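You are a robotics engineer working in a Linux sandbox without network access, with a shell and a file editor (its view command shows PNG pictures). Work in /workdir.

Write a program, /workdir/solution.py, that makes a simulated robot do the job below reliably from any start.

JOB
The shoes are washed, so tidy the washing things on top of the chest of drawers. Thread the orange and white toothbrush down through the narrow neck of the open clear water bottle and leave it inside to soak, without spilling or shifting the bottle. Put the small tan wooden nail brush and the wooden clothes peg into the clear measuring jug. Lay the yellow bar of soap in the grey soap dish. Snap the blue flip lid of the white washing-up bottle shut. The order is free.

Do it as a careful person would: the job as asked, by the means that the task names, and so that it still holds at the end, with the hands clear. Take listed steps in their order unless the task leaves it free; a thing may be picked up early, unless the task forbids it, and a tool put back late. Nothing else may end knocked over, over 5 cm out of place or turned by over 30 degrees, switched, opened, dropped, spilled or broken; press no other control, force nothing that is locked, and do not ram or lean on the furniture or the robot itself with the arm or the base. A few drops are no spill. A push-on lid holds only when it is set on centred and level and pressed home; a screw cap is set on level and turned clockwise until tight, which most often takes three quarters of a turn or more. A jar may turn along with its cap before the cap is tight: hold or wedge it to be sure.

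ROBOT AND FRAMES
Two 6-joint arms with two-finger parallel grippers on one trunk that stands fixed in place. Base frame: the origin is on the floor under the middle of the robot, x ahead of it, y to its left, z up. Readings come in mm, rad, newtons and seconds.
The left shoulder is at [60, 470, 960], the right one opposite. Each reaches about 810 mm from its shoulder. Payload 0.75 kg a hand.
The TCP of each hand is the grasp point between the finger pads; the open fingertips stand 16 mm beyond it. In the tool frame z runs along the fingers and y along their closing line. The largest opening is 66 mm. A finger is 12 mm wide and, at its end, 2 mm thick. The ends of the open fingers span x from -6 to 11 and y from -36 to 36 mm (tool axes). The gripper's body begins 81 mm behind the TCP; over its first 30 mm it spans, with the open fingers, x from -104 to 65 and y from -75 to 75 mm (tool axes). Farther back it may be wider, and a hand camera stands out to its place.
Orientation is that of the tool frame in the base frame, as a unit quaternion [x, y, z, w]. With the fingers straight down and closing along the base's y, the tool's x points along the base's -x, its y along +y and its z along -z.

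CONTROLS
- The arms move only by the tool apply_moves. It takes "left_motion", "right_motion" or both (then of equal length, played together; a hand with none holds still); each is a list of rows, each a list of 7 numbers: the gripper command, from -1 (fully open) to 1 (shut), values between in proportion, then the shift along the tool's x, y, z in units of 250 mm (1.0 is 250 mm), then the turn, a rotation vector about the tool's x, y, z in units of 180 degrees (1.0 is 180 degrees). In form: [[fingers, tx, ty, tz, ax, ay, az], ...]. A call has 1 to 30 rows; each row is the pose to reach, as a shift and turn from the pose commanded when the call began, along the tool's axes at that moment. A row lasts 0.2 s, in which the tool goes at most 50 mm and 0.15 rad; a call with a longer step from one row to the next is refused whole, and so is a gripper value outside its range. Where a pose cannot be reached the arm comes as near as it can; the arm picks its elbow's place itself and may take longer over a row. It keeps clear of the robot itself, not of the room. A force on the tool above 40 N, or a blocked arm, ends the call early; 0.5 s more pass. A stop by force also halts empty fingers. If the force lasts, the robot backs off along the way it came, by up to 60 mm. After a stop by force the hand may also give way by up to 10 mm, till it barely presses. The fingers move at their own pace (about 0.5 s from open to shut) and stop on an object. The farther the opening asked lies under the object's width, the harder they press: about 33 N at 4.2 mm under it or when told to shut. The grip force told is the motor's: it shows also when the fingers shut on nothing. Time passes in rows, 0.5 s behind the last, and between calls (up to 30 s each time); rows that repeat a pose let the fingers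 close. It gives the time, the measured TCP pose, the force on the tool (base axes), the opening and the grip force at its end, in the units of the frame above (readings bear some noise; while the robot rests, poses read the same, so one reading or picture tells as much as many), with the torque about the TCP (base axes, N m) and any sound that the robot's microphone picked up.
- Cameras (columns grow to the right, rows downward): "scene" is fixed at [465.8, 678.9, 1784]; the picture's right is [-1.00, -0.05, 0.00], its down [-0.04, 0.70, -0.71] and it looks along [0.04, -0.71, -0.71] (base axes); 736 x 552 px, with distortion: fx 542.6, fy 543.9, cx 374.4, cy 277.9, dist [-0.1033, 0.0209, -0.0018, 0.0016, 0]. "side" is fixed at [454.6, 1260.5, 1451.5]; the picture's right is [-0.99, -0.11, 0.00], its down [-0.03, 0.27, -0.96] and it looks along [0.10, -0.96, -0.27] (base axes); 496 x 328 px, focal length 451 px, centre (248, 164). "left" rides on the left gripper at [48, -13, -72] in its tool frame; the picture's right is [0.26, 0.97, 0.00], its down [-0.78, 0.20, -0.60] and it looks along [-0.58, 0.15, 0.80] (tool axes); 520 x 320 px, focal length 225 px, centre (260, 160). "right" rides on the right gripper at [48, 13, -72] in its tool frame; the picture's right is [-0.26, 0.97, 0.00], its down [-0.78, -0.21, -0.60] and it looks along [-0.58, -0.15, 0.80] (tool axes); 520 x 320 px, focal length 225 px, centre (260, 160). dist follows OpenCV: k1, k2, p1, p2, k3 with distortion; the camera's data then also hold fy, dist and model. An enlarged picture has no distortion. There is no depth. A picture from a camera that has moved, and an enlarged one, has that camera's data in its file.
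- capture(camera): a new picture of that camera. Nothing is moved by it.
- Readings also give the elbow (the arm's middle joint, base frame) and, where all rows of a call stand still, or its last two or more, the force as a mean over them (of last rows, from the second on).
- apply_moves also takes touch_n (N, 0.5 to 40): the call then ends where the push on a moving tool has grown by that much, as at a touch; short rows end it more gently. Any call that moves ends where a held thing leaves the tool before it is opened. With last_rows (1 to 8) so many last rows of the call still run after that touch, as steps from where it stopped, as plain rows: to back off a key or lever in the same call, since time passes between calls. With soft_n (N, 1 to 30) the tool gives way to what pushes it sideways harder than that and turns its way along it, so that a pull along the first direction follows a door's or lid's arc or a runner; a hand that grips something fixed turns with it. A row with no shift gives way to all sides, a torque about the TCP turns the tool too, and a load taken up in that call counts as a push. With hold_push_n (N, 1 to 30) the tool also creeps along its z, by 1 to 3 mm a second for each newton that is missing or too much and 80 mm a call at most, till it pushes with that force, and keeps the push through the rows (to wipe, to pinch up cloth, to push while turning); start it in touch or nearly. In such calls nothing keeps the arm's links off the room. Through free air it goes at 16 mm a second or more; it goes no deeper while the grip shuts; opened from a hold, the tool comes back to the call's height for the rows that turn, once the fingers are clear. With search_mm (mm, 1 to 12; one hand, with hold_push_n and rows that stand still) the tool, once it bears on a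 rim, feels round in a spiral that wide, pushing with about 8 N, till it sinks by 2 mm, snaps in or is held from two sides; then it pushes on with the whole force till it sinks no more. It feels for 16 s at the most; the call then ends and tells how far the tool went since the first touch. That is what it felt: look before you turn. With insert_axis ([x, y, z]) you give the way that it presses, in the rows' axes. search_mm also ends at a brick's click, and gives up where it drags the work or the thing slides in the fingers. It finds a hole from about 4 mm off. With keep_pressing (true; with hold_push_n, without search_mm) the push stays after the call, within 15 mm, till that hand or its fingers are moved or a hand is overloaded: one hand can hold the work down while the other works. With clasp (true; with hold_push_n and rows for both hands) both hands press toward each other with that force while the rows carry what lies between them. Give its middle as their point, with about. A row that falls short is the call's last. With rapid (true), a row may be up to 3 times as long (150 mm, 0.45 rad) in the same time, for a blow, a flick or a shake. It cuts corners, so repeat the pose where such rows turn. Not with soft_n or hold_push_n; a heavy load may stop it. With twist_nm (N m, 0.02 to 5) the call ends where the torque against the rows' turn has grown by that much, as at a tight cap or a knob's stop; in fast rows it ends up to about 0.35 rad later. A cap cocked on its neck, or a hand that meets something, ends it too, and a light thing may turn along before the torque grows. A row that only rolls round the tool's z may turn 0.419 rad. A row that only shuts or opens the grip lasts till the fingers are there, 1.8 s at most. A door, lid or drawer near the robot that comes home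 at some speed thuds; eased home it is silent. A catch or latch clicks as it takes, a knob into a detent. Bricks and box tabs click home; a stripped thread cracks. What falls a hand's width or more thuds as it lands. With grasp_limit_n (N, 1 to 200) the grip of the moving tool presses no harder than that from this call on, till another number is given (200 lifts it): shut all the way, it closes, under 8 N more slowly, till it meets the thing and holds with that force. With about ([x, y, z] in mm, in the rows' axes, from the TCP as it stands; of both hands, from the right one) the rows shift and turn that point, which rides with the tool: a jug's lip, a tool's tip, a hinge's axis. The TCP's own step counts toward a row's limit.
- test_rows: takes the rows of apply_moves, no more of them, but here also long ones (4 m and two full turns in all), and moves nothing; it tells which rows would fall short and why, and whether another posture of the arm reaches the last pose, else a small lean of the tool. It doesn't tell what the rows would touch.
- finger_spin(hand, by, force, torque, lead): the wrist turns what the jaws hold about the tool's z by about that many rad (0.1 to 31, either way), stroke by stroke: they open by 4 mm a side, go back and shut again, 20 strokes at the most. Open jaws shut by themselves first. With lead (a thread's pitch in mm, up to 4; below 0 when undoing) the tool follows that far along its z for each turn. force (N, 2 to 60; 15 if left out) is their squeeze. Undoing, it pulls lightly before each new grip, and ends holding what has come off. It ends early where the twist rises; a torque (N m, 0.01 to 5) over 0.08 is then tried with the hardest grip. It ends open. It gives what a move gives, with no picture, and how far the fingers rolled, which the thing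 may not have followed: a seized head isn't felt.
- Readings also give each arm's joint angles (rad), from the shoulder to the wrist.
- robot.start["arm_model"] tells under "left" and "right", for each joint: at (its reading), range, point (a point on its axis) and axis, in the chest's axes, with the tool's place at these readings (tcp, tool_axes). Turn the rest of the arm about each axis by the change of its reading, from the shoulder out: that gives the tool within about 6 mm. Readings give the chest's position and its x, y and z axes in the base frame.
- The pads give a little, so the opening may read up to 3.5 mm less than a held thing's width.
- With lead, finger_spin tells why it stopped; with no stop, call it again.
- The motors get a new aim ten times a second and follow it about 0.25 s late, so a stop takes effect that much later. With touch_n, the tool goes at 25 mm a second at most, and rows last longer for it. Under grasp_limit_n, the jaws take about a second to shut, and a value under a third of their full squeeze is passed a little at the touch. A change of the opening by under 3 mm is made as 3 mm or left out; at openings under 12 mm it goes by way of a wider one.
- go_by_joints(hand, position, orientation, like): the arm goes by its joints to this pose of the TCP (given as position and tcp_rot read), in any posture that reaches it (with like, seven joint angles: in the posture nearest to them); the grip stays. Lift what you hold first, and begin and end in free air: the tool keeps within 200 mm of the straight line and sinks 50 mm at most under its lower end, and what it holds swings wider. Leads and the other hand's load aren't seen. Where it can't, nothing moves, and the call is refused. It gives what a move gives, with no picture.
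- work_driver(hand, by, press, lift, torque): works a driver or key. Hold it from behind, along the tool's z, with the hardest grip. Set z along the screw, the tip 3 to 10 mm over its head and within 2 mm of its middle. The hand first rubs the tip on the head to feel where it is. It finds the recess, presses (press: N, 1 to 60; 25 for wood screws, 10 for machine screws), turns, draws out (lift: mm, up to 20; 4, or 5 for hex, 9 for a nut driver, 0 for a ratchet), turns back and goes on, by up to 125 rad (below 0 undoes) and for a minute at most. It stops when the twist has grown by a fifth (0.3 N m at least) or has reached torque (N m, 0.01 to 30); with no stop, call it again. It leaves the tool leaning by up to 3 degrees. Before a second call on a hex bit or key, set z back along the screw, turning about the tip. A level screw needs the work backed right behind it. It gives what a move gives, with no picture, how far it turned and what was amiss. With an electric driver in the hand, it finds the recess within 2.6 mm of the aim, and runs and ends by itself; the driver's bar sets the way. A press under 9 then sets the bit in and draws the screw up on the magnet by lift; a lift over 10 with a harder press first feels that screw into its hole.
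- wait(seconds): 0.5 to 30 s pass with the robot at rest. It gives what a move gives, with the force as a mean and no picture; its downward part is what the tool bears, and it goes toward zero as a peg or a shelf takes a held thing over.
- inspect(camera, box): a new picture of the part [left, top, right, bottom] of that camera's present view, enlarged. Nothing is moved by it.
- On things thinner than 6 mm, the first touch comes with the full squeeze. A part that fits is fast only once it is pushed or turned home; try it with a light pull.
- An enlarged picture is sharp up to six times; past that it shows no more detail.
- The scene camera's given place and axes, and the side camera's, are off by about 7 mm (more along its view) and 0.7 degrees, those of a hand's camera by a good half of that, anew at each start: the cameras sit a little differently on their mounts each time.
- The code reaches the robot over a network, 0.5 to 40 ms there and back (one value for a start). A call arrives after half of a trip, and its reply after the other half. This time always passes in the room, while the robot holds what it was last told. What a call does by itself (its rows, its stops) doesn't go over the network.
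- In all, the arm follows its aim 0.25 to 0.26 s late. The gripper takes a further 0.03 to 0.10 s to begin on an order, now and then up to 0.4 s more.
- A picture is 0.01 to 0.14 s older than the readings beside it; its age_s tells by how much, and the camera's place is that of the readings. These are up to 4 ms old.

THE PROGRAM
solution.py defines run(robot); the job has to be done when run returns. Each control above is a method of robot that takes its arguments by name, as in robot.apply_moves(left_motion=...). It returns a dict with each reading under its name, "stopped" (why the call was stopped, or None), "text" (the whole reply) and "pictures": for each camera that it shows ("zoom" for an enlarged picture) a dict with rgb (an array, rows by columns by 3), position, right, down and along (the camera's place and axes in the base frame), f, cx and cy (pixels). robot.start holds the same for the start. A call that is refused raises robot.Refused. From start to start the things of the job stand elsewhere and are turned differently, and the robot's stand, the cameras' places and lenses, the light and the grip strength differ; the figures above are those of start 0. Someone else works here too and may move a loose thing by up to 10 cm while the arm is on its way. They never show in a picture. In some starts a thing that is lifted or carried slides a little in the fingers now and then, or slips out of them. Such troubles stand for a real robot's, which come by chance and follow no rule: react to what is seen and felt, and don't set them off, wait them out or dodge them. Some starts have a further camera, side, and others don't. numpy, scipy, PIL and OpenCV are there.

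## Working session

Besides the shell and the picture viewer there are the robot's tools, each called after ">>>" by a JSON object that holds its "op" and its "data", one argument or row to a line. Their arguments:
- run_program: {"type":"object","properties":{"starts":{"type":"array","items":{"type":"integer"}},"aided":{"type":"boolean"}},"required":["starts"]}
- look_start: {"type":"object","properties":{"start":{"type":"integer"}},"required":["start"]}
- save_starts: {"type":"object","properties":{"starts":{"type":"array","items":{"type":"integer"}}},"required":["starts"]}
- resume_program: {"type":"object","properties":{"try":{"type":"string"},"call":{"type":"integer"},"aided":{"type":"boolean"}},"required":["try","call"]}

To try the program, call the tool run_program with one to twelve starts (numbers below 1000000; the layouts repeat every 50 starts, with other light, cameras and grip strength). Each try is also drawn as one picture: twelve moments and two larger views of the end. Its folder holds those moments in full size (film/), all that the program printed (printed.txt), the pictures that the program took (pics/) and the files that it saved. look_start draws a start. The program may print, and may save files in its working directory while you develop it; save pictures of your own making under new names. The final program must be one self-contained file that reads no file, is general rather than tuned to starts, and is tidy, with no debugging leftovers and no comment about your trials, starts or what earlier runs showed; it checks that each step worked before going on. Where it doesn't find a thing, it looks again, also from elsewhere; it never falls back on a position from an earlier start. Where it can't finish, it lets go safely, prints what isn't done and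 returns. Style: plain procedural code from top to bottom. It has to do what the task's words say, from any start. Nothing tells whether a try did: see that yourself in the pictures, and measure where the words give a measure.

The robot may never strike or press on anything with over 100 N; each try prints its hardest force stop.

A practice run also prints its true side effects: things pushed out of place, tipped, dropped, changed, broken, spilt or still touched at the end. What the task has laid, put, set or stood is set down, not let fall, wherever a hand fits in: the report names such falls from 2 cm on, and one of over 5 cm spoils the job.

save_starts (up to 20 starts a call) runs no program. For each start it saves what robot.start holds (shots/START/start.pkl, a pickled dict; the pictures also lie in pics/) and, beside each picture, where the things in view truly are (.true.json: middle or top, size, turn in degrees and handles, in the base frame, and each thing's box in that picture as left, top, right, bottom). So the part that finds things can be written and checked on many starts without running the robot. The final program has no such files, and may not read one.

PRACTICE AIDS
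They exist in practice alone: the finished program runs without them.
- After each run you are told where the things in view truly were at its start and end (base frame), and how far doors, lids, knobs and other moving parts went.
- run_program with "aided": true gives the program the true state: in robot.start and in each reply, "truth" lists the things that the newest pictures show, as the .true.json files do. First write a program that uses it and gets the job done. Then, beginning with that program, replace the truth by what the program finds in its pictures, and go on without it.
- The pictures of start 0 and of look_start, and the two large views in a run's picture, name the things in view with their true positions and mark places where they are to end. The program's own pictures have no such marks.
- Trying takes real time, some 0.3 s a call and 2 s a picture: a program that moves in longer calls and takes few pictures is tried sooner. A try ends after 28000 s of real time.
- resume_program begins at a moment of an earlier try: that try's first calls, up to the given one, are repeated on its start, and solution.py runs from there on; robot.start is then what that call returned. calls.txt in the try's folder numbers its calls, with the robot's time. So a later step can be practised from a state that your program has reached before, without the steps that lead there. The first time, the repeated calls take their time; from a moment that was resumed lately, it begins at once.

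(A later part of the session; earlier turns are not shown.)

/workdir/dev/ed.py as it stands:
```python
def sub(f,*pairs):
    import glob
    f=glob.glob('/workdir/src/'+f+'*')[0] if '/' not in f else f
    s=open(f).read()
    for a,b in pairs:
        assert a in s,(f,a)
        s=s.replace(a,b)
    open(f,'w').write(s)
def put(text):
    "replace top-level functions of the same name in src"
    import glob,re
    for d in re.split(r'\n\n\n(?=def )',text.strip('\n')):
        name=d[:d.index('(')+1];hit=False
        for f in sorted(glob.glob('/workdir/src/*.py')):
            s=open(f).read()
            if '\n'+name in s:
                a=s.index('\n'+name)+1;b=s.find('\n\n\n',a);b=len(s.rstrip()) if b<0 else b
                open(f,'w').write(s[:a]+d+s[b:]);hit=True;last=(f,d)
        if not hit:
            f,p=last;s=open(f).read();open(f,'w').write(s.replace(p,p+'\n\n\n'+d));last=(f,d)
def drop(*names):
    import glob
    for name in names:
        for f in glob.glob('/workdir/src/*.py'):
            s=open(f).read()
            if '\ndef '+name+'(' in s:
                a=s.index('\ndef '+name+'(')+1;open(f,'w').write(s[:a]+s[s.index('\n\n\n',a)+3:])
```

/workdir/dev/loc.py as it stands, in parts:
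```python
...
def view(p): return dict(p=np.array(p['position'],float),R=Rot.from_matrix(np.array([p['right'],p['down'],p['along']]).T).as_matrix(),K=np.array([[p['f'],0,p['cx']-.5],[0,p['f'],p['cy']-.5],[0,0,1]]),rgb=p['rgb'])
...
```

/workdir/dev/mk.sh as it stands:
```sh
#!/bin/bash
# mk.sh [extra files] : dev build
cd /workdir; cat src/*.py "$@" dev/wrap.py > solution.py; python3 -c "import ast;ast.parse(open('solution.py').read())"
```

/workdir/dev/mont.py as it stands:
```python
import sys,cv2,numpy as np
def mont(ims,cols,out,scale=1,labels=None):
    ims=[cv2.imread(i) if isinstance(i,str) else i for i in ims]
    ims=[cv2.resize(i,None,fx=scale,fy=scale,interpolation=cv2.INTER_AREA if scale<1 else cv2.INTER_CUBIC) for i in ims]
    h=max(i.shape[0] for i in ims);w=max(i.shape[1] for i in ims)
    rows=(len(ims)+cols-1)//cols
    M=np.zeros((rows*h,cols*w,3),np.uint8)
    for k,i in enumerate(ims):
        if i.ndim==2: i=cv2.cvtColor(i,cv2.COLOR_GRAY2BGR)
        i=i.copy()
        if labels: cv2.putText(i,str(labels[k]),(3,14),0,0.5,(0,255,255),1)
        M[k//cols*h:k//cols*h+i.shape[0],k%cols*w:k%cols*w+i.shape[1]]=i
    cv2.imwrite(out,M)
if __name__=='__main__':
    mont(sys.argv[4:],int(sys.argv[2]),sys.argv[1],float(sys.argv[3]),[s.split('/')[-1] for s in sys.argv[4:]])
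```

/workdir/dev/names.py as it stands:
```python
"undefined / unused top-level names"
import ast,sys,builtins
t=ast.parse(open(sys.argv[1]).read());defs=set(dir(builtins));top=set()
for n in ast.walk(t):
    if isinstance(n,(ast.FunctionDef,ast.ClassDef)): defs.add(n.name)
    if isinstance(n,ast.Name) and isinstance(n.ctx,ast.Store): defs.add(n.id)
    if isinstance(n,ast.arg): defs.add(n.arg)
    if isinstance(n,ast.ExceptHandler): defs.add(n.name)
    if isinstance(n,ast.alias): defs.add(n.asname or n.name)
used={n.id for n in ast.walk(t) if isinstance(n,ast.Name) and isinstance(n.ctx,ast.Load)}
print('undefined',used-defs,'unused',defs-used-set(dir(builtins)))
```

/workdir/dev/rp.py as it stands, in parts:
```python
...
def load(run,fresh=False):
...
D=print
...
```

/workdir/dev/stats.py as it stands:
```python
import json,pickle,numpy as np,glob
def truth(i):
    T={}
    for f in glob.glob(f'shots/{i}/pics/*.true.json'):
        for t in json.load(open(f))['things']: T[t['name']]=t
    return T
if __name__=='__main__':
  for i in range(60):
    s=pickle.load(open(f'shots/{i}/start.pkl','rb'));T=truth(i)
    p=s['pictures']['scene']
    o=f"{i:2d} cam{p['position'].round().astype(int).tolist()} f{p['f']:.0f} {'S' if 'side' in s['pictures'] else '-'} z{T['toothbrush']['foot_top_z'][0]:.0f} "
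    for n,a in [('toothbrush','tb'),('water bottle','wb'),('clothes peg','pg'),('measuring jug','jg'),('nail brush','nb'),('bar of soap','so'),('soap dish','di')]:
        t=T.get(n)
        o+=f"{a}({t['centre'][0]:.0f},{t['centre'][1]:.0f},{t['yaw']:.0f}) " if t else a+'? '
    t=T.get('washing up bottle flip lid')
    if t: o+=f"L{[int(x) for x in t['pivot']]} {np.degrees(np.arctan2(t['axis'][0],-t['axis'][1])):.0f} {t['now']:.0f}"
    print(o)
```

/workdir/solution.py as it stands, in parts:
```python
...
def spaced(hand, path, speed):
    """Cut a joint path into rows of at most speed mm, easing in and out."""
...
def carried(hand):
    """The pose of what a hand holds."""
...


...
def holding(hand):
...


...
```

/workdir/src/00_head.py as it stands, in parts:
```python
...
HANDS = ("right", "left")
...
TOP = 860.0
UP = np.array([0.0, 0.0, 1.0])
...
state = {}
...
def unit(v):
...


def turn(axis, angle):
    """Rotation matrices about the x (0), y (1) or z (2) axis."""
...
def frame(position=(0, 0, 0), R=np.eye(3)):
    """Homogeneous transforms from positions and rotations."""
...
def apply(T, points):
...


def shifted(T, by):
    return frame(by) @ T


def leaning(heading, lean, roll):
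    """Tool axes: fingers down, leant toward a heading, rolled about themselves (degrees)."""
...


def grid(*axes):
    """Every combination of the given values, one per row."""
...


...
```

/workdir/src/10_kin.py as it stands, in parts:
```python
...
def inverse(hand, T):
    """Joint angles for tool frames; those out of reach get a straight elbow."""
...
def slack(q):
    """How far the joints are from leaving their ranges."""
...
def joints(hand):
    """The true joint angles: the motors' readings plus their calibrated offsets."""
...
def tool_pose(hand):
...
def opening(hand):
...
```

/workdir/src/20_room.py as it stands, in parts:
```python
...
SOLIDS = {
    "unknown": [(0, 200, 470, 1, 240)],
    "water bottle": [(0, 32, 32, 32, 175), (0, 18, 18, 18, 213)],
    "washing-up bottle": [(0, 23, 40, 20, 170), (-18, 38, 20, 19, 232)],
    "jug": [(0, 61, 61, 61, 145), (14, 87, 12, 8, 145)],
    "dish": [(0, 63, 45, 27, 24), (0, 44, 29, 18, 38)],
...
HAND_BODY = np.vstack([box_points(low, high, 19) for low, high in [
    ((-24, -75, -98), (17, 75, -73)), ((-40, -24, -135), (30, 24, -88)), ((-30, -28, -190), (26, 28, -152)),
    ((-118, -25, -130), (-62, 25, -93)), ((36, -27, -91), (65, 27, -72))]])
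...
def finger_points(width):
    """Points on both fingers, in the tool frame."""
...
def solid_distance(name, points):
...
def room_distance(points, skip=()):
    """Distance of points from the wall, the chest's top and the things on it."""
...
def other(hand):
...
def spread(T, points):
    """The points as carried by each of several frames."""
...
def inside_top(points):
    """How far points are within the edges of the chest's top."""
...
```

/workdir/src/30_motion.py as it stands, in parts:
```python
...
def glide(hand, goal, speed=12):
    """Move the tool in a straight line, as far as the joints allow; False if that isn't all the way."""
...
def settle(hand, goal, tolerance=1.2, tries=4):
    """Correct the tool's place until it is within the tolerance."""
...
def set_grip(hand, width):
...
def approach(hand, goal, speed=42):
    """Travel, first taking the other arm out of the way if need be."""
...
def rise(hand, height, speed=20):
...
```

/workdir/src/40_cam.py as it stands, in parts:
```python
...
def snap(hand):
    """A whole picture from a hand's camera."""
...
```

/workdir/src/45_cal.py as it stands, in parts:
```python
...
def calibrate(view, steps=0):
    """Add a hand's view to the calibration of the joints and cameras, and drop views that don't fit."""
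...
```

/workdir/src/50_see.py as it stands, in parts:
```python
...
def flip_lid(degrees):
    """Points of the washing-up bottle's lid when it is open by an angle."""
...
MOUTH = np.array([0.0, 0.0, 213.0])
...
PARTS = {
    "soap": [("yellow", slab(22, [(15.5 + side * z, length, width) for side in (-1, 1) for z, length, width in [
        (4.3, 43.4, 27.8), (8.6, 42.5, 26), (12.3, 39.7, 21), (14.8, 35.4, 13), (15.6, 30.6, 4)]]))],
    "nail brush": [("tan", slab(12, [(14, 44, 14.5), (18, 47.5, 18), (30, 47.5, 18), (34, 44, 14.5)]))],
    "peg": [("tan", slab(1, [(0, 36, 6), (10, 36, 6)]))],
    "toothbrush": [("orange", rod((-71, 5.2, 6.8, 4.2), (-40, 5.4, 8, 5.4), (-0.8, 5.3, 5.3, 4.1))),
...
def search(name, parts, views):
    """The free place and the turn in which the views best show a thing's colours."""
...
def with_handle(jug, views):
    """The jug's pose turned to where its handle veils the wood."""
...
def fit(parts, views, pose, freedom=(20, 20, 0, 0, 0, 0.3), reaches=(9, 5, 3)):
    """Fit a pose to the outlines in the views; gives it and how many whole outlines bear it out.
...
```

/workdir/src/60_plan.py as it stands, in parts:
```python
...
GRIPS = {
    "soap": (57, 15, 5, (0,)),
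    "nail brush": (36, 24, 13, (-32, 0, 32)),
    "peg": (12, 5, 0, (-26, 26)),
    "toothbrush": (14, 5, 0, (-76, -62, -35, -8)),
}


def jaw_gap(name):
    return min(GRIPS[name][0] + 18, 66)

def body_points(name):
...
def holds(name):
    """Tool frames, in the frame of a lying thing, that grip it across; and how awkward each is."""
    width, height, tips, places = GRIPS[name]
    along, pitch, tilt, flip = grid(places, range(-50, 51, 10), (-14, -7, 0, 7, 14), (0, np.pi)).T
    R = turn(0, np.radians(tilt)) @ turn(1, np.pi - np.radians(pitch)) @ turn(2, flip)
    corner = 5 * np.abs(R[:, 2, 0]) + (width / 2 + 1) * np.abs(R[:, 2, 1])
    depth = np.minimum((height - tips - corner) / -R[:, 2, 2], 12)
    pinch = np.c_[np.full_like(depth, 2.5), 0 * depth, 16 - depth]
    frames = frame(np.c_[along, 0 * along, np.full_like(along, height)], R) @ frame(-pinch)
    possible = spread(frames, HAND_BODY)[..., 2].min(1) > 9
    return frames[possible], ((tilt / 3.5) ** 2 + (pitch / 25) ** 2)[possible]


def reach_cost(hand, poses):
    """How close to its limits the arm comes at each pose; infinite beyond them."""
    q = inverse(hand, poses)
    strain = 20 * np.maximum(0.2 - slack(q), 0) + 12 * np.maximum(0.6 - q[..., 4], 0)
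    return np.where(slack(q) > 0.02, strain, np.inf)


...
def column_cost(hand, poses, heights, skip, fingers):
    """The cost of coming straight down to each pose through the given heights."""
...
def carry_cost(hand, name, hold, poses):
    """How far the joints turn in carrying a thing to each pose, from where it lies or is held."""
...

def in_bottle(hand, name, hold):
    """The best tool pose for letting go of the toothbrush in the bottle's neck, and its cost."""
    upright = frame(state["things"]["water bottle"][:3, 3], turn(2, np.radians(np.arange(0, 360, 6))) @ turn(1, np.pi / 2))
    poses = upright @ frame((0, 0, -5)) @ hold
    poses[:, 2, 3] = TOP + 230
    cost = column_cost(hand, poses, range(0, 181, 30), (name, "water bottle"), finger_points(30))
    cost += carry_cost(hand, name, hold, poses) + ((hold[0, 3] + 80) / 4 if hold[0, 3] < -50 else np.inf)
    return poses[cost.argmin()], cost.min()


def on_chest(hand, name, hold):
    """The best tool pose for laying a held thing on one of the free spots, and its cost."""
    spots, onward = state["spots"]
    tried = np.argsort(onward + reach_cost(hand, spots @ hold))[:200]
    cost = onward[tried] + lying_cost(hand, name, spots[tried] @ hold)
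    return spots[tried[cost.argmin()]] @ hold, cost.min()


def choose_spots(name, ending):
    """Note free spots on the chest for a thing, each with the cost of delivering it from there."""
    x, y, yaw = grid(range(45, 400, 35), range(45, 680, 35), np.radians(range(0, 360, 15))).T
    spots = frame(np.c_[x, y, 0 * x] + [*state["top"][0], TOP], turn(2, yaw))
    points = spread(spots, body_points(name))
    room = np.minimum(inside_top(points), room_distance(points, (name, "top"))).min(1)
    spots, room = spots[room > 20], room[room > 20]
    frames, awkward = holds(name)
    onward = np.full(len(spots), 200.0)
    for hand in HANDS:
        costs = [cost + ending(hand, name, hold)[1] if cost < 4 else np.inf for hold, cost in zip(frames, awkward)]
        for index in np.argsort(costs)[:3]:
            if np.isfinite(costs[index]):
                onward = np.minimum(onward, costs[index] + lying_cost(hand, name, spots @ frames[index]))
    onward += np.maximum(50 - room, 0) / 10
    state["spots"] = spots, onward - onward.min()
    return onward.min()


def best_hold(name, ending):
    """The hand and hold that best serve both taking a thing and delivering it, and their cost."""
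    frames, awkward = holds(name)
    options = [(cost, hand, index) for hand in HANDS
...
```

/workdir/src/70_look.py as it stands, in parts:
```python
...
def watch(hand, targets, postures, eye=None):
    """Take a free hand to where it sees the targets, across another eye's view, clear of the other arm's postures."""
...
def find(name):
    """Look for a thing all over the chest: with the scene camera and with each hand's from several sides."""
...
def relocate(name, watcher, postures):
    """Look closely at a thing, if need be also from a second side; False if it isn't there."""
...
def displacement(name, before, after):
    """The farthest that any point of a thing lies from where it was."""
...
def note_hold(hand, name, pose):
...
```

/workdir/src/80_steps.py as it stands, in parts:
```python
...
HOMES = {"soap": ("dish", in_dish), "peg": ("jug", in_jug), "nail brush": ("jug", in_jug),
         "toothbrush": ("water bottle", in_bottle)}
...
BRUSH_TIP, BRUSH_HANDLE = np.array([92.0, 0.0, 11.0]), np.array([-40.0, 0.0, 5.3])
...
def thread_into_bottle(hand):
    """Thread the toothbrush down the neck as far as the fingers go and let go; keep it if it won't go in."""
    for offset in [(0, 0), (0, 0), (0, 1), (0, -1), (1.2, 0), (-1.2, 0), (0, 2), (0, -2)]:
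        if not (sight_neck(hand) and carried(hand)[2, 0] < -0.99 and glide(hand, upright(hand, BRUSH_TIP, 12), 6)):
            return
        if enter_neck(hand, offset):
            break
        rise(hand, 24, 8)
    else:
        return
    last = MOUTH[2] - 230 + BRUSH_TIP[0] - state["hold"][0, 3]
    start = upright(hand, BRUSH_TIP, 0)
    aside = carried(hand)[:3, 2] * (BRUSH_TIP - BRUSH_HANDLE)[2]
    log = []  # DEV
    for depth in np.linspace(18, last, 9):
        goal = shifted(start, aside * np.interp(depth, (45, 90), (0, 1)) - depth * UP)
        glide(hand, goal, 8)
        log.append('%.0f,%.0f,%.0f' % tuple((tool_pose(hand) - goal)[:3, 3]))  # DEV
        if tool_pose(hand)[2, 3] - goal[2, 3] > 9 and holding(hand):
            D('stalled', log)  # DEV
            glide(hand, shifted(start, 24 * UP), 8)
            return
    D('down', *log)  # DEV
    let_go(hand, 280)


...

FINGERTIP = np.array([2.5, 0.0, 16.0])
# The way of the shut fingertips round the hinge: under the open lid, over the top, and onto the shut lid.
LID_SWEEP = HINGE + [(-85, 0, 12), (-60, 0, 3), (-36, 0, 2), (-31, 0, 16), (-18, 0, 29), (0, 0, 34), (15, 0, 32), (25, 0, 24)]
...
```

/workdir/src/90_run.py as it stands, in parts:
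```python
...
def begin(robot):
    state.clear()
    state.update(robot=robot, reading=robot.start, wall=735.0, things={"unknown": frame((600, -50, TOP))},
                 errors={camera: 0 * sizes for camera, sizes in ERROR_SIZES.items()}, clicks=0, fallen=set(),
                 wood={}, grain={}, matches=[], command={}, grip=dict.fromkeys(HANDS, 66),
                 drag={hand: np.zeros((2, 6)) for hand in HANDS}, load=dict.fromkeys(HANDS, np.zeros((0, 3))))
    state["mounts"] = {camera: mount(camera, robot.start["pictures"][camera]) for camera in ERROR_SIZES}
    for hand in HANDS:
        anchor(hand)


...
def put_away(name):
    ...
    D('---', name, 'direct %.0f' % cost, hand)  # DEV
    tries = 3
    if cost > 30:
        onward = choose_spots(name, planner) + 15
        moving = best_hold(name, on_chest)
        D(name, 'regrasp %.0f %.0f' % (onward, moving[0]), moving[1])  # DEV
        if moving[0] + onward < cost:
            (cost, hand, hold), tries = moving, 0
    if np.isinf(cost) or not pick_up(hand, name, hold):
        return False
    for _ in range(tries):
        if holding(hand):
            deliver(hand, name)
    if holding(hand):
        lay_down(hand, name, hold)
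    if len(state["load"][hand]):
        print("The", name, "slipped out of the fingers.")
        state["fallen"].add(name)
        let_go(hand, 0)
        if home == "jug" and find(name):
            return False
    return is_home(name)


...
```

```bash
cd /workdir; cp -r src /tmp/src_020; cat > /tmp/e.py <<'EOF'
import sys; sys.path.insert(0,'dev')
from ed import *
sub('60',('"soap": (57, 15, 5, (0,)),','"soap": (57, 15, 5, (-18, 0, 18)),'),
 ('''    return frames[possible], ((tilt / 3.5) ** 2 + (pitch / 25) ** 2)[possible]
''','''    awkward = (tilt / 3.5) ** 2 + (pitch / 25) ** 2 + (name == "soap") * np.abs(along) / 4
    return frames[possible], awkward[possible]
'''),
 ('strain = 20 * np.maximum(0.2 - slack(q), 0) + 12 * np.maximum(0.6 - q[..., 4], 0)',
  'strain = 20 * np.maximum(0.2 - slack(q), 0) + 12 * np.maximum([0.8, 0.6] - q[..., [2, 4]], 0).sum(-1)'),
 ('''def in_bottle(hand, name, hold):''','''def neck_stop(hold):
    """How far along the held toothbrush the bottle's mouth can come before the bottle meets the hand."""
    points = apply(hold, np.vstack([finger_points(GRIPS["toothbrush"][0]), HAND_BODY]))
    radius = np.hypot(points[:, 1], points[:, 2] - 5)
    return (points[:, 0] + 4 - np.interp(radius, (25, 33, 42, 50), (0, 20, 38, 300))).max()


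def in_bottle(hand, name, hold):'''))
put('''def in_bottle(hand, name, hold):
    """The best tool pose for letting go of the toothbrush in the bottle's neck, and its cost."""
    upright = frame(state["things"]["water bottle"][:3, 3], turn(2, np.radians(np.arange(0, 360, 6))) @ turn(1, np.pi / 2))
    stop = neck_stop(hold)
    poses = shifted(upright, MOUTH) @ frame((-stop, 0, -5)) @ hold
    cost = column_cost(hand, poses, range(0, 181, 30), (name, "water bottle"), finger_points(30))
    cost += carry_cost(hand, name, hold, poses) + ((stop + 68) / 4 if stop < -33 else np.inf)
    return poses[cost.argmin()], cost.min()


def lying_cost(hand, name, poses, skip=()):
    return column_cost(hand, poses, (0, 45), (name, "top", *skip), finger_points(jaw_gap(name)))


def taking_cost(hand, name, frames):
    """The cost of each hold on a thing as it lies; on one that the dish props up, high holds are best."""
    poses = state["things"][name] @ frames
    if not propped(name):
        return lying_cost(hand, name, poses)
    lowest = spread(poses, np.vstack([finger_points(jaw_gap(name)), HAND_BODY]))[..., 2].min(1) - TOP
    return lying_cost(hand, name, poses, ["dish"]) + np.where(lowest > 0, np.maximum(28 - lowest, 0) * 0.8, np.inf)


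def propped(name):
    return not np.allclose(state["things"][name][2], [0, 0, 1, TOP], atol=0.01)


def best_hold(name, ending):
    """The hand and hold that best serve both taking a thing and delivering it, and their cost."""
    frames, awkward = holds(name)
    options = [(cost, hand, index) for hand in HANDS for index, cost in enumerate(awkward + taking_cost(hand, name, frames))]
    best = np.inf, None, None
    for cost, hand, index in sorted(options):
        if cost < best[0]:
            total = cost + ending(hand, name, frames[index])[1]
            best = min(best, (total, hand, frames[index]), key=lambda option: option[0])
    return best


def free_ways(name):
    """Unhindered pushes for a lying thing: the cost of gripping it afterwards, the spot behind it, and the shift."""
    thing = state["things"][name]
    flat = frame([*thing[:2, 3], TOP], turn(2, np.arctan2(thing[1, 0], thing[0, 0])))
    frames, awkward = holds(name)
    ways = []
    for side, slant in [(0, 0), (180, 0), *itertools.product((90, 270), (-30, 0, 30))]:
        way = flat[:3, :3] @ turn(2, np.radians(side + slant))[:, 0]
        behind = apply(flat, -turn(2, np.radians(side))[:, 0] * SOLIDS[name][0][1:4]) - PUSH_GAP * way
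        for distance in (30, 55, 85):
            track = spread(shifted(flat, np.linspace(0, distance, 8)[:, None] * way), body_points(name))
            room = np.minimum(room_distance(track, (name, "top")), inside_top(track) - 10).min(1)
            if room.min() > min(room[0], 0) - 4:
                after = shifted(flat, distance * way) @ frames
                grip = min((awkward + lying_cost(hand, name, after)).min() for hand in HANDS)
                ways.append((min(grip, 120 - min(room[-1], 60)) + distance / 10 + abs(slant) / 10, behind, (distance + PUSH_GAP) * way))
    return sorted(ways, key=lambda option: option[0])


def plan_push(name):
    """The hand, first tool pose and shift that best push a thing to where it can be gripped, and their cost."""
    heading, lean, roll = grid(range(0, 360, 20), (5, 20, 35, 50), range(0, 360, 45)).T
    aims, fingers = frame(R=leaning(heading, lean, roll)) @ frame(-FINGERTIP), finger_points(0)
    aims[:, 2, 3] += min(GRIPS[name][1] / 2, 8) - spread(aims, fingers)[..., 2].min(1)
    aims = aims[spread(aims, HAND_BODY)[..., 2].min(1) > 12]
    best = np.inf, None, None, None
    for (cost, behind, shift), hand in itertools.product(free_ways(name), HANDS):
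        if cost < best[0]:
            starts = shifted(aims, behind)
            costs = [column_cost(hand, shifted(starts, share * shift), (0, 45), (name, "top"), fingers) for share in (0, 0.5, 1)]
            touching = solid_distance(name, spread(starts, np.vstack([fingers, HAND_BODY]))).min(1) < 4
            costs = np.where(touching, np.inf, cost + np.max(costs, axis=0) / 2 + 6 * (1 + starts[:, 2, 2]))
            best = min(best, (costs.min(), hand, starts[costs.argmin()], shift), key=lambda option: option[0])
    return best


def column(hand, pose, height):
    return inverse(hand, shifted(pose, np.linspace(0, height, 3)[:, None] * UP))


def come_over(hand, name, pose):
    """Take a hand to above a pose at a lying thing and look closely; False if the thing isn't where it was."""
    planned = state["things"][name]
    if not approach(hand, shifted(pose, 45 * UP)):
        state["misses"][name] += 1
        return False
    postures = column(hand, pose, 60)
    watch(other(hand), apply(planned, body_points(name)[::5]), postures)
    calibrate(snap(hand))
    if not relocate(name, other(hand), postures):
        del state["things"][name]
        return False
    if displacement(name, planned, state["things"][name]) > 12:
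        print("The", name, "isn't where it was seen before.")
        return False
    return True


def push_free(name):
    """Push a thing that the fingers can't get round into the open, unless it lies within the dish."""
    state["misses"][name] = 0
    if "dish" in state["things"] and solid_distance("dish", state["things"][name][:3, 3] * [1, 1, 0] + (TOP + 12) * UP) < 0:
        return
    cost, hand, start, shift = plan_push(name)
    D('push', name, '%.0f' % cost, hand, shift)  # DEV
    if np.isinf(cost):
        return
    state["grip"][hand] = 0
    if come_over(hand, name, start):
        for way in (0 * shift, shift, shift - 8 * unit(shift)):
            if not glide(hand, shifted(start, way), 8):
                break
        rise(hand, 45)
        if not relocate(name, other(hand), [joints(hand)]):
            del state["things"][name]


def pick_up(hand, name, hold):
    """Take a lying thing; False if it has been moved or the fingers didn't get it."""
    state["grip"][hand] = jaw_gap(name)
    if not come_over(hand, name, state["things"][name] @ hold):
        return False
    for height in (SOLIDS[name][0][4] + 3, 0):
        grasp = state["things"][name] @ shifted(hold, height * UP)
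        glide(hand, grasp, 9)
        settle(hand, grasp, 1.5 + height / 20)
    D('grasp miss', tool_pose(hand)[:3, 3] - grasp[:3, 3])  # DEV
    if np.linalg.norm(tool_pose(hand)[:3, 3] - grasp[:3, 3]) < 5:
        set_grip(hand, 0)
    if abs(opening(hand) - GRIPS[name][0] + 2) > 5:
        D('bad width', opening(hand))  # DEV
        state["misses"][name] += 1
        set_grip(hand, jaw_gap(name))
        rise(hand, 50)
        return False
    state["misses"][name] = 0
    note_hold(hand, name, state["things"].pop(name))
    rise(hand, 50)
    return True


def sighting(name, views, least=0.38):
    """The pose in which the views show a thing, where it was or elsewhere; None if they don't show it."""
    turns = name in GRIPS or name == "dish"
    before = state["things"].get(name)
    fits = [(*fit(parts, views, guess, (20, 20, 0, 0, 0, 0.3 * turns)), trust) for parts in guises(name)
            for guess, trust in ((search(name, parts, views), 1), (before, 1.1)) if guess is not None]
    if name in state["fallen"] and any(view["camera"] in HANDS for view in views):
        fits += [(*fitted, 0.85) for guess, *_ in fits for fitted in propped_fits(name, views, guess)]
    pose, support, _ = max(fits, key=lambda fitted: fitted[1] * fitted[2])
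    spine = apply(pose, np.outer((-0.8, 0, 0.8), (SOLIDS[name][0][1], 0, 0)) + 12 * UP)
    if support < least or any(view["camera"] in HANDS for view in views): D('sight', name, pose[:3, 3] - TOP * UP, '%.0f' % np.degrees(np.arctan2(pose[1, 0], pose[0, 0])), 'tilt %.0f' % np.degrees(np.arccos(min(pose[2, 2], 1))), 'support %.2f' % support, len(views))  # DEV
    if support < least or name in GRIPS and room_distance(spine, (name, "top", "dish")).min() < -3:
        return None
    if before is None:
        return with_handle(pose, views) if name == "jug" else pose
    if not turns:
        return frame(pose[:3, 3], before[:3, :3])
    reversed_ = name != "toothbrush" and pose[:3, 0] @ before[:3, 0] < 0
    return pose @ frame(R=turn(2, np.pi * reversed_))


def guises(name):
    """The ways in which a thing may show its parts by now."""
    parts = PARTS[name]
    if name == "washing-up bottle":
        return [parts, [parts[0], ("blue", flip_lid(0)), parts[2]]]
    rolls = (0, np.pi / 2, np.pi) if name == "nail brush" and name in state["fallen"] else [0]
    return [[(colour, (points - 17 * UP) @ turn(0, roll) + 17 * UP) for colour, points in parts] for roll in rolls]


def propped_fits(name, views, guess):
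    """Fits that let a thing be raised and tilted, if it is so near the dish that it may rest on it."""
    if "dish" not in state["things"] or solid_distance("dish", apply(guess, body_points(name))).min() > 5:
        return []
    freedom = (20, 20, 12, 0.4 * (GRIPS[name][0] > 20), 0.4, 0.3)
    return [fit(PARTS[name], views, shifted(guess, lift * UP), freedom, (16, 12, 9, 5, 3)) for lift in (0, 16)]
''')
sub('80',('''FINGERTIP = np.array([2.5, 0.0, 16.0])
''',''),('''    last = MOUTH[2] - 230 + BRUSH_TIP[0] - state["hold"][0, 3]
''','''    last = BRUSH_TIP[0] - neck_stop(state["hold"])
'''))
sub('60',('''    "toothbrush": (14, 5, 0, (-76, -62, -35, -8)),
}
''','''    "toothbrush": (14, 5, 0, (-76, -62, -35, -8)),
}
FINGERTIP = np.array([2.5, 0.0, 16.0])
# How far behind a thing the fingertips come down to push it.
PUSH_GAP = 16
'''))
sub('90',('''    if np.isinf(cost) or not pick_up(hand, name, hold):
        return False
''','''    if np.isinf(cost) or state["misses"][name] > 1:
        push_free(name)
        return False
    if not pick_up(hand, name, hold):
        return False
'''),('''if home == "jug" and find(name):''','''if name != "toothbrush" and find(name):'''),
('''wood={}, grain={}, matches=[], command={}, grip=dict.fromkeys(HANDS, 66),''','''wood={}, grain={}, matches=[], command={}, grip=dict.fromkeys(HANDS, 66), misses=dict.fromkeys(GRIPS, 0),'''))
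EOF
python3 /tmp/e.py; cat > /tmp/a.py <<'EOF'
import sys; sys.path.insert(0,'/workdir/dev')
from rp import *
for run,n in (('020_start231','soap'),('020_start225','nail brush')):
    V=load(run);t=time.time()
    c,h,G=best_hold(n,HOMES[n][1]);print(run,'hold',c,h,G is not None and G[:3,3])
    print([(round(a),s) for a,b,s in free_ways(n)][:6],time.time()-t)
    c,h,S,s=plan_push(n);print(c,h,S[:3,3],S[:3,2],s,time.time()-t)
EOF
python3 /tmp/a.py
```

```text
020_start231 hold 33.47775749925381 right [-21.6   1.4  26.1]
[(9, array([57.3, 83.2,  0. ])), (10, array([40.2, 58.5,  0. ])), (20, array([26.1, 37.9,  0. ]))] 0.1921977996826172
8.716539316722896 right [ 350.9 -320.3  883.7] [ 0.1 -0.  -1. ] [57.3 83.2  0. ] 0.6337485313415527
020_start225 hold inf None False
[(7, array([-19. ,  68.4,   0. ])), (7, array([-68.4, -19. ,   0. ])), (9, array([-27. ,  97.3,   0. ])), (9, array([-97.3, -27. ,   0. ])), (9, array([-68.7,  17.8,   0. ])), (10, array([-44.5,  11.5,   0. ]))] 0.45090365409851074
12.557214279692179 right [551.8  -0.1 884. ] [ 0.7  0.3 -0.6] [-19.   68.4   0. ] 1.9551630020141602
```

```bash
cd /workdir; (python3 dev/lay.py 0 25 > /tmp/l1.txt 2>&1 &  python3 dev/lay.py 25 50 > /tmp/l2.txt 2>&1; wait); cat /tmp/l1.txt /tmp/l2.txt
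```

```text
 0 | soa r   1 p 20 t  0| nai NONE            | peg l  76 p 10 t  7 f 78| too NONE             5s
 1 | soa r   4 p 10 t  0| nai l  29 p 30 t  0 f 45| peg l  29 p-40 t -0 f 40| too NONE             13s
 2 | soa r   2 p  0 t  0| nai l  41 p-20 t  0 f 55| peg l  61 p-30 t  0 f 72| too r  19 p 10 t  7 18s
 3 | soa r   6 p  0 t  0| nai l  29 p 30 t  0 f 45| peg l  43 p 50 t  0 f 50| too r  22 p 10 t  0 11s
 4 | soa r   3 p  0 t  0| nai l  28 p-30 t  0 f 43| peg l  31 p 40 t  0 f 40| too r   5 p 10 t  0 13s
 5 | soa r   3 p 20 t  0| nai l  37 p-30 t  0 f 49| peg l  50 p-40 t  0 f 62| too r  10 p-10 t  0 11s
 6 | soa r   2 p 10 t  0| nai l  44 p 30 t  0 f 49| peg l  58 p 40 t  0 f 62| too NONE             11s
 7 | soa r   1 p  0 t  0| nai l  36 p-20 t  7 f 43| peg l  24 p 40 t  0 f 30| too r  18 p  0 t -7 10s
 8 | soa r  18 p-40 t  0| nai l  25 p-30 t  0 f 43| peg l  26 p 40 t  0 f 40| too r   8 p-20 t -0 22s
 9 | soa r   2 p-10 t -0| nai l  42 p 20 t  7 f 53| peg l  53 p-40 t  0 f 62| too r   9 p 20 t  0 18s
10 | soa r   6 p 20 t  0| nai l  49 p 30 t  0 f 62| peg l  70 p 30 t  0 f 72| too r  21 p  0 t  0 12s
11 | soa r   1 p  0 t  0| nai l  64 p-10 t -0 f 73| peg l  71 p-30 t  0 f 78| too r   8 p 20 t  0 16s
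12 | soa r   3 p  0 t  0| nai l  42 p-30 t  0 f 49| peg l  53 p 30 t  0 f 64| too r  10 p-10 t  0 16s
13 | soa r   2 p  0 t  0| nai l  33 p 20 t  0 f 50| peg l  46 p-30 t  0 f 58| too l  12 p 10 t  0 14s
14 | soa r   6 p-20 t -7| nai l  37 p 30 t  0 f 49| peg l  49 p-40 t  0 f 62| too l  18 p  0 t  7 17s
15 | soa r   6 p 10 t -7| nai l  48 p-20 t  7 f 60| peg l  62 p 30 t  0 f 72| too NONE             15s
16 | soa r   2 p  0 t  0| nai l  47 p-20 t  7 f 60| peg l  62 p 30 t  0 f 72| too r   7 p 10 t  0 15s
17 | soa r   8 p 10 t  0| nai l  39 p-30 t  0 f 49| peg l  49 p 40 t  0 f 62| too r  21 p 20 t -7 16s
18 | soa r   1 p  0 t  0| nai l  34 p-20 t  0 f 50| peg l  41 p 40 t  0 f 56| too r   8 p  0 t  0 12s
19 | soa r   5 p 10 t -7| nai l  24 p-30 t  0 f 43| peg l  29 p 20 t  0 f 41| too l   6 p  0 t  0 12s
20 | soa r   2 p-10 t  0| nai l  31 p 30 t  0 f 45| peg l  43 p-30 t -0 f 53| too l   8 p  0 t  0 14s
21 | soa r   5 p-20 t  0| nai l  51 p-20 t  0 f 64| peg l  71 p 30 t  0 f 78| too NONE             12s
22 | soa r   4 p-20 t  0| nai l  63 p-40 t-14 f 55| peg l  64 p 30 t  0 f 72| too r   7 p-10 t -0 12s
23 | soa r   1 p-10 t  0| nai l  46 p 20 t  7 f 60| peg l  74 p 20 t  0 f 79| too r  12 p-10 t -0 13s
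24 | soa r   1 p  0 t  0| nai l  46 p 30 t 14 f 44| peg l  46 p-40 t  0 f 56| too r   6 p  0 t  0 11s
25 | soa r   1 p  0 t  0| nai l  47 p 20 t -7 f 60| peg l  62 p 30 t  0 f 72| too r  36 p-30 t-14 14s
26 | soa r   3 p 10 t  0| nai l  55 p-20 t -7 f 62| peg l  84 p-30 t  0 f 78| too r  23 p 20 t -7 8s
27 | soa r   9 p 30 t  0| nai l  25 p-40 t  7 f 33| peg l  21 p 20 t  0 f 34| too l   8 p-20 t -0 10s
28 | soa r   1 p  0 t  0| nai l  40 p-20 t  0 f 55| peg l  70 p-10 t -7 f 71| too r  21 p-20 t  7 16s
29 | soa r   2 p  0 t  0| nai l  25 p-30 t  0 f 43| peg l  28 p 40 t  0 f 40| too l  11 p-20 t  0 18s
30 | soa r   6 p-10 t -0| nai l  49 p-20 t  7 f 60| peg l  62 p-30 t  0 f 72| too r  33 p-30 t 14 16s
31 | soa r   4 p-20 t -0| nai l  47 p 30 t  7 f 54| peg l  63 p 30 t  0 f 72| too r  36 p-30 t-14 15s
32 | soa r   1 p 10 t  0| nai l  25 p-30 t  0 f 43| peg l  24 p 40 t  0 f 30| too r  11 p-20 t -0 19s
33 | soa r   2 p  0 t  0| nai l  32 p 30 t  0 f 49| peg l  41 p 40 t  0 f 56| too l  13 p-20 t -0 18s
34 | soa r   9 p 30 t  0| nai l  21 p 40 t  0 f 37| peg l  18 p 20 t  0 f 34| too l   7 p 10 t  0 14s
35 | soa r  13 p-10 t -0| nai l  29 p-30 t -7 f 38| peg l  22 p 20 t  0 f 35| too NONE             13s
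36 | soa r   2 p 30 t  0| nai l  34 p 30 t  0 f 49| peg l  48 p-40 t  0 f 62| too r  25 p-30 t -7 19s
37 | soa r  10 p-20 t  0| nai l  39 p-20 t  0 f 55| peg l  58 p-20 t  0 f 67| too NONE             16s
38 | soa r   2 p 10 t  0| nai l  36 p-20 t  0 f 50| peg l  47 p 40 t  0 f 56| too r  16 p-10 t  0 14s
39 | soa r   8 p-30 t -0| nai l  44 p-30 t  0 f 56| peg l  55 p-40 t  0 f 62| too r   6 p 10 t  0 22s
40 | soa r   1 p  0 t  0| nai l  47 p-20 t -7 f 60| peg l  65 p-30 t  0 f 72| too NONE             17s
41 | soa r   7 p  0 t  0| nai l  44 p 20 t  0 f 55| peg l  96 p  0 t 14 f 83| too r  44 p 20 t-14 15s
42 | soa r   2 p  0 t  0| nai l  55 p 20 t  0 f 64| peg l  80 p 20 t -7 f 79| too r  33 p-20 t-14 10s
43 | soa r   8 p 20 t  0| nai l  65 p-10 t -0 f 72| peg l  74 p-30 t  0 f 77| too r  12 p-30 t -0 14s
44 | soa r   2 p  0 t  0| nai l  46 p-20 t  0 f 55| peg l  60 p 30 t  0 f 72| too NONE             19s
45 | soa r   1 p  0 t  0| nai l  33 p 30 t  0 f 49| peg l  42 p 40 t  0 f 56| too r   8 p 20 t  0 14s
46 | soa r   2 p  0 t  0| nai l  49 p 20 t -7 f 60| peg l  70 p 30 t  0 f 78| too r   9 p 10 t  0 14s
47 | soa r   4 p 20 t  0| nai l  25 p 30 t  0 f 43| peg l  29 p-30 t -0 f 43| too r   7 p 10 t  0 18s
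48 | soa r   6 p-20 t  7| nai l  39 p 20 t  0 f 55| peg l  67 p-20 t -7 f 66| too l  21 p-10 t -7 15s
49 | soa r   5 p-30 t  0| nai l  46 p 20 t  7 f 60| peg l  62 p 30 t  0 f 72| too l   6 p 10 t  0 20s
```

```bash
cd /workdir; cat > dev/t9.py <<'EOF'


# ---- dev: staged drops, to exercise the recovery
import traceback as _t9
_follow=follow;_dropped=set();_rng=[]
def follow(hand,path,speed=42):
    names=[f.name for f in _t9.extract_stack()]
    if not _rng: _rng.append(np.random.default_rng(int(abs(state['mounts']['scene'][0,3])*1000)))
    if holding(hand) and 'bring_over' in names and 'approach' in names:
        import sys
        f=sys._getframe()
        while f.f_code.co_name!='bring_over': f=f.f_back
        name=f.f_locals['name']
        if name not in _dropped:
            _dropped.add(name)
            Q=spaced(hand,np.vstack([joints(hand),path]),8)
            u=_rng[0].uniform(*((0.4,1) if name=='soap' else (0.2,0.75)))
            _follow(hand,Q[:max(2,int(u*len(Q)))][::-4][::-1],speed)
            D('STAGED',name,'%.2f'%u,carried(hand)[:3,3]-TOP*UP)
            set_grip(hand,min(opening(hand)+20,66));set_grip(hand,state['grip'][hand]);set_grip(hand,0)
            return False
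    return _follow(hand,path,speed)
def shut_lid(): return True
def lid_is_shut(): return True
EOF
dev/mk.sh dev/t9.py; python3 dev/names.py solution.py
```

```text
undefined set() unused {None, 'TR', 'TP', 'rebegin', '_', '__getattr__', 'note', '__init__'}
```

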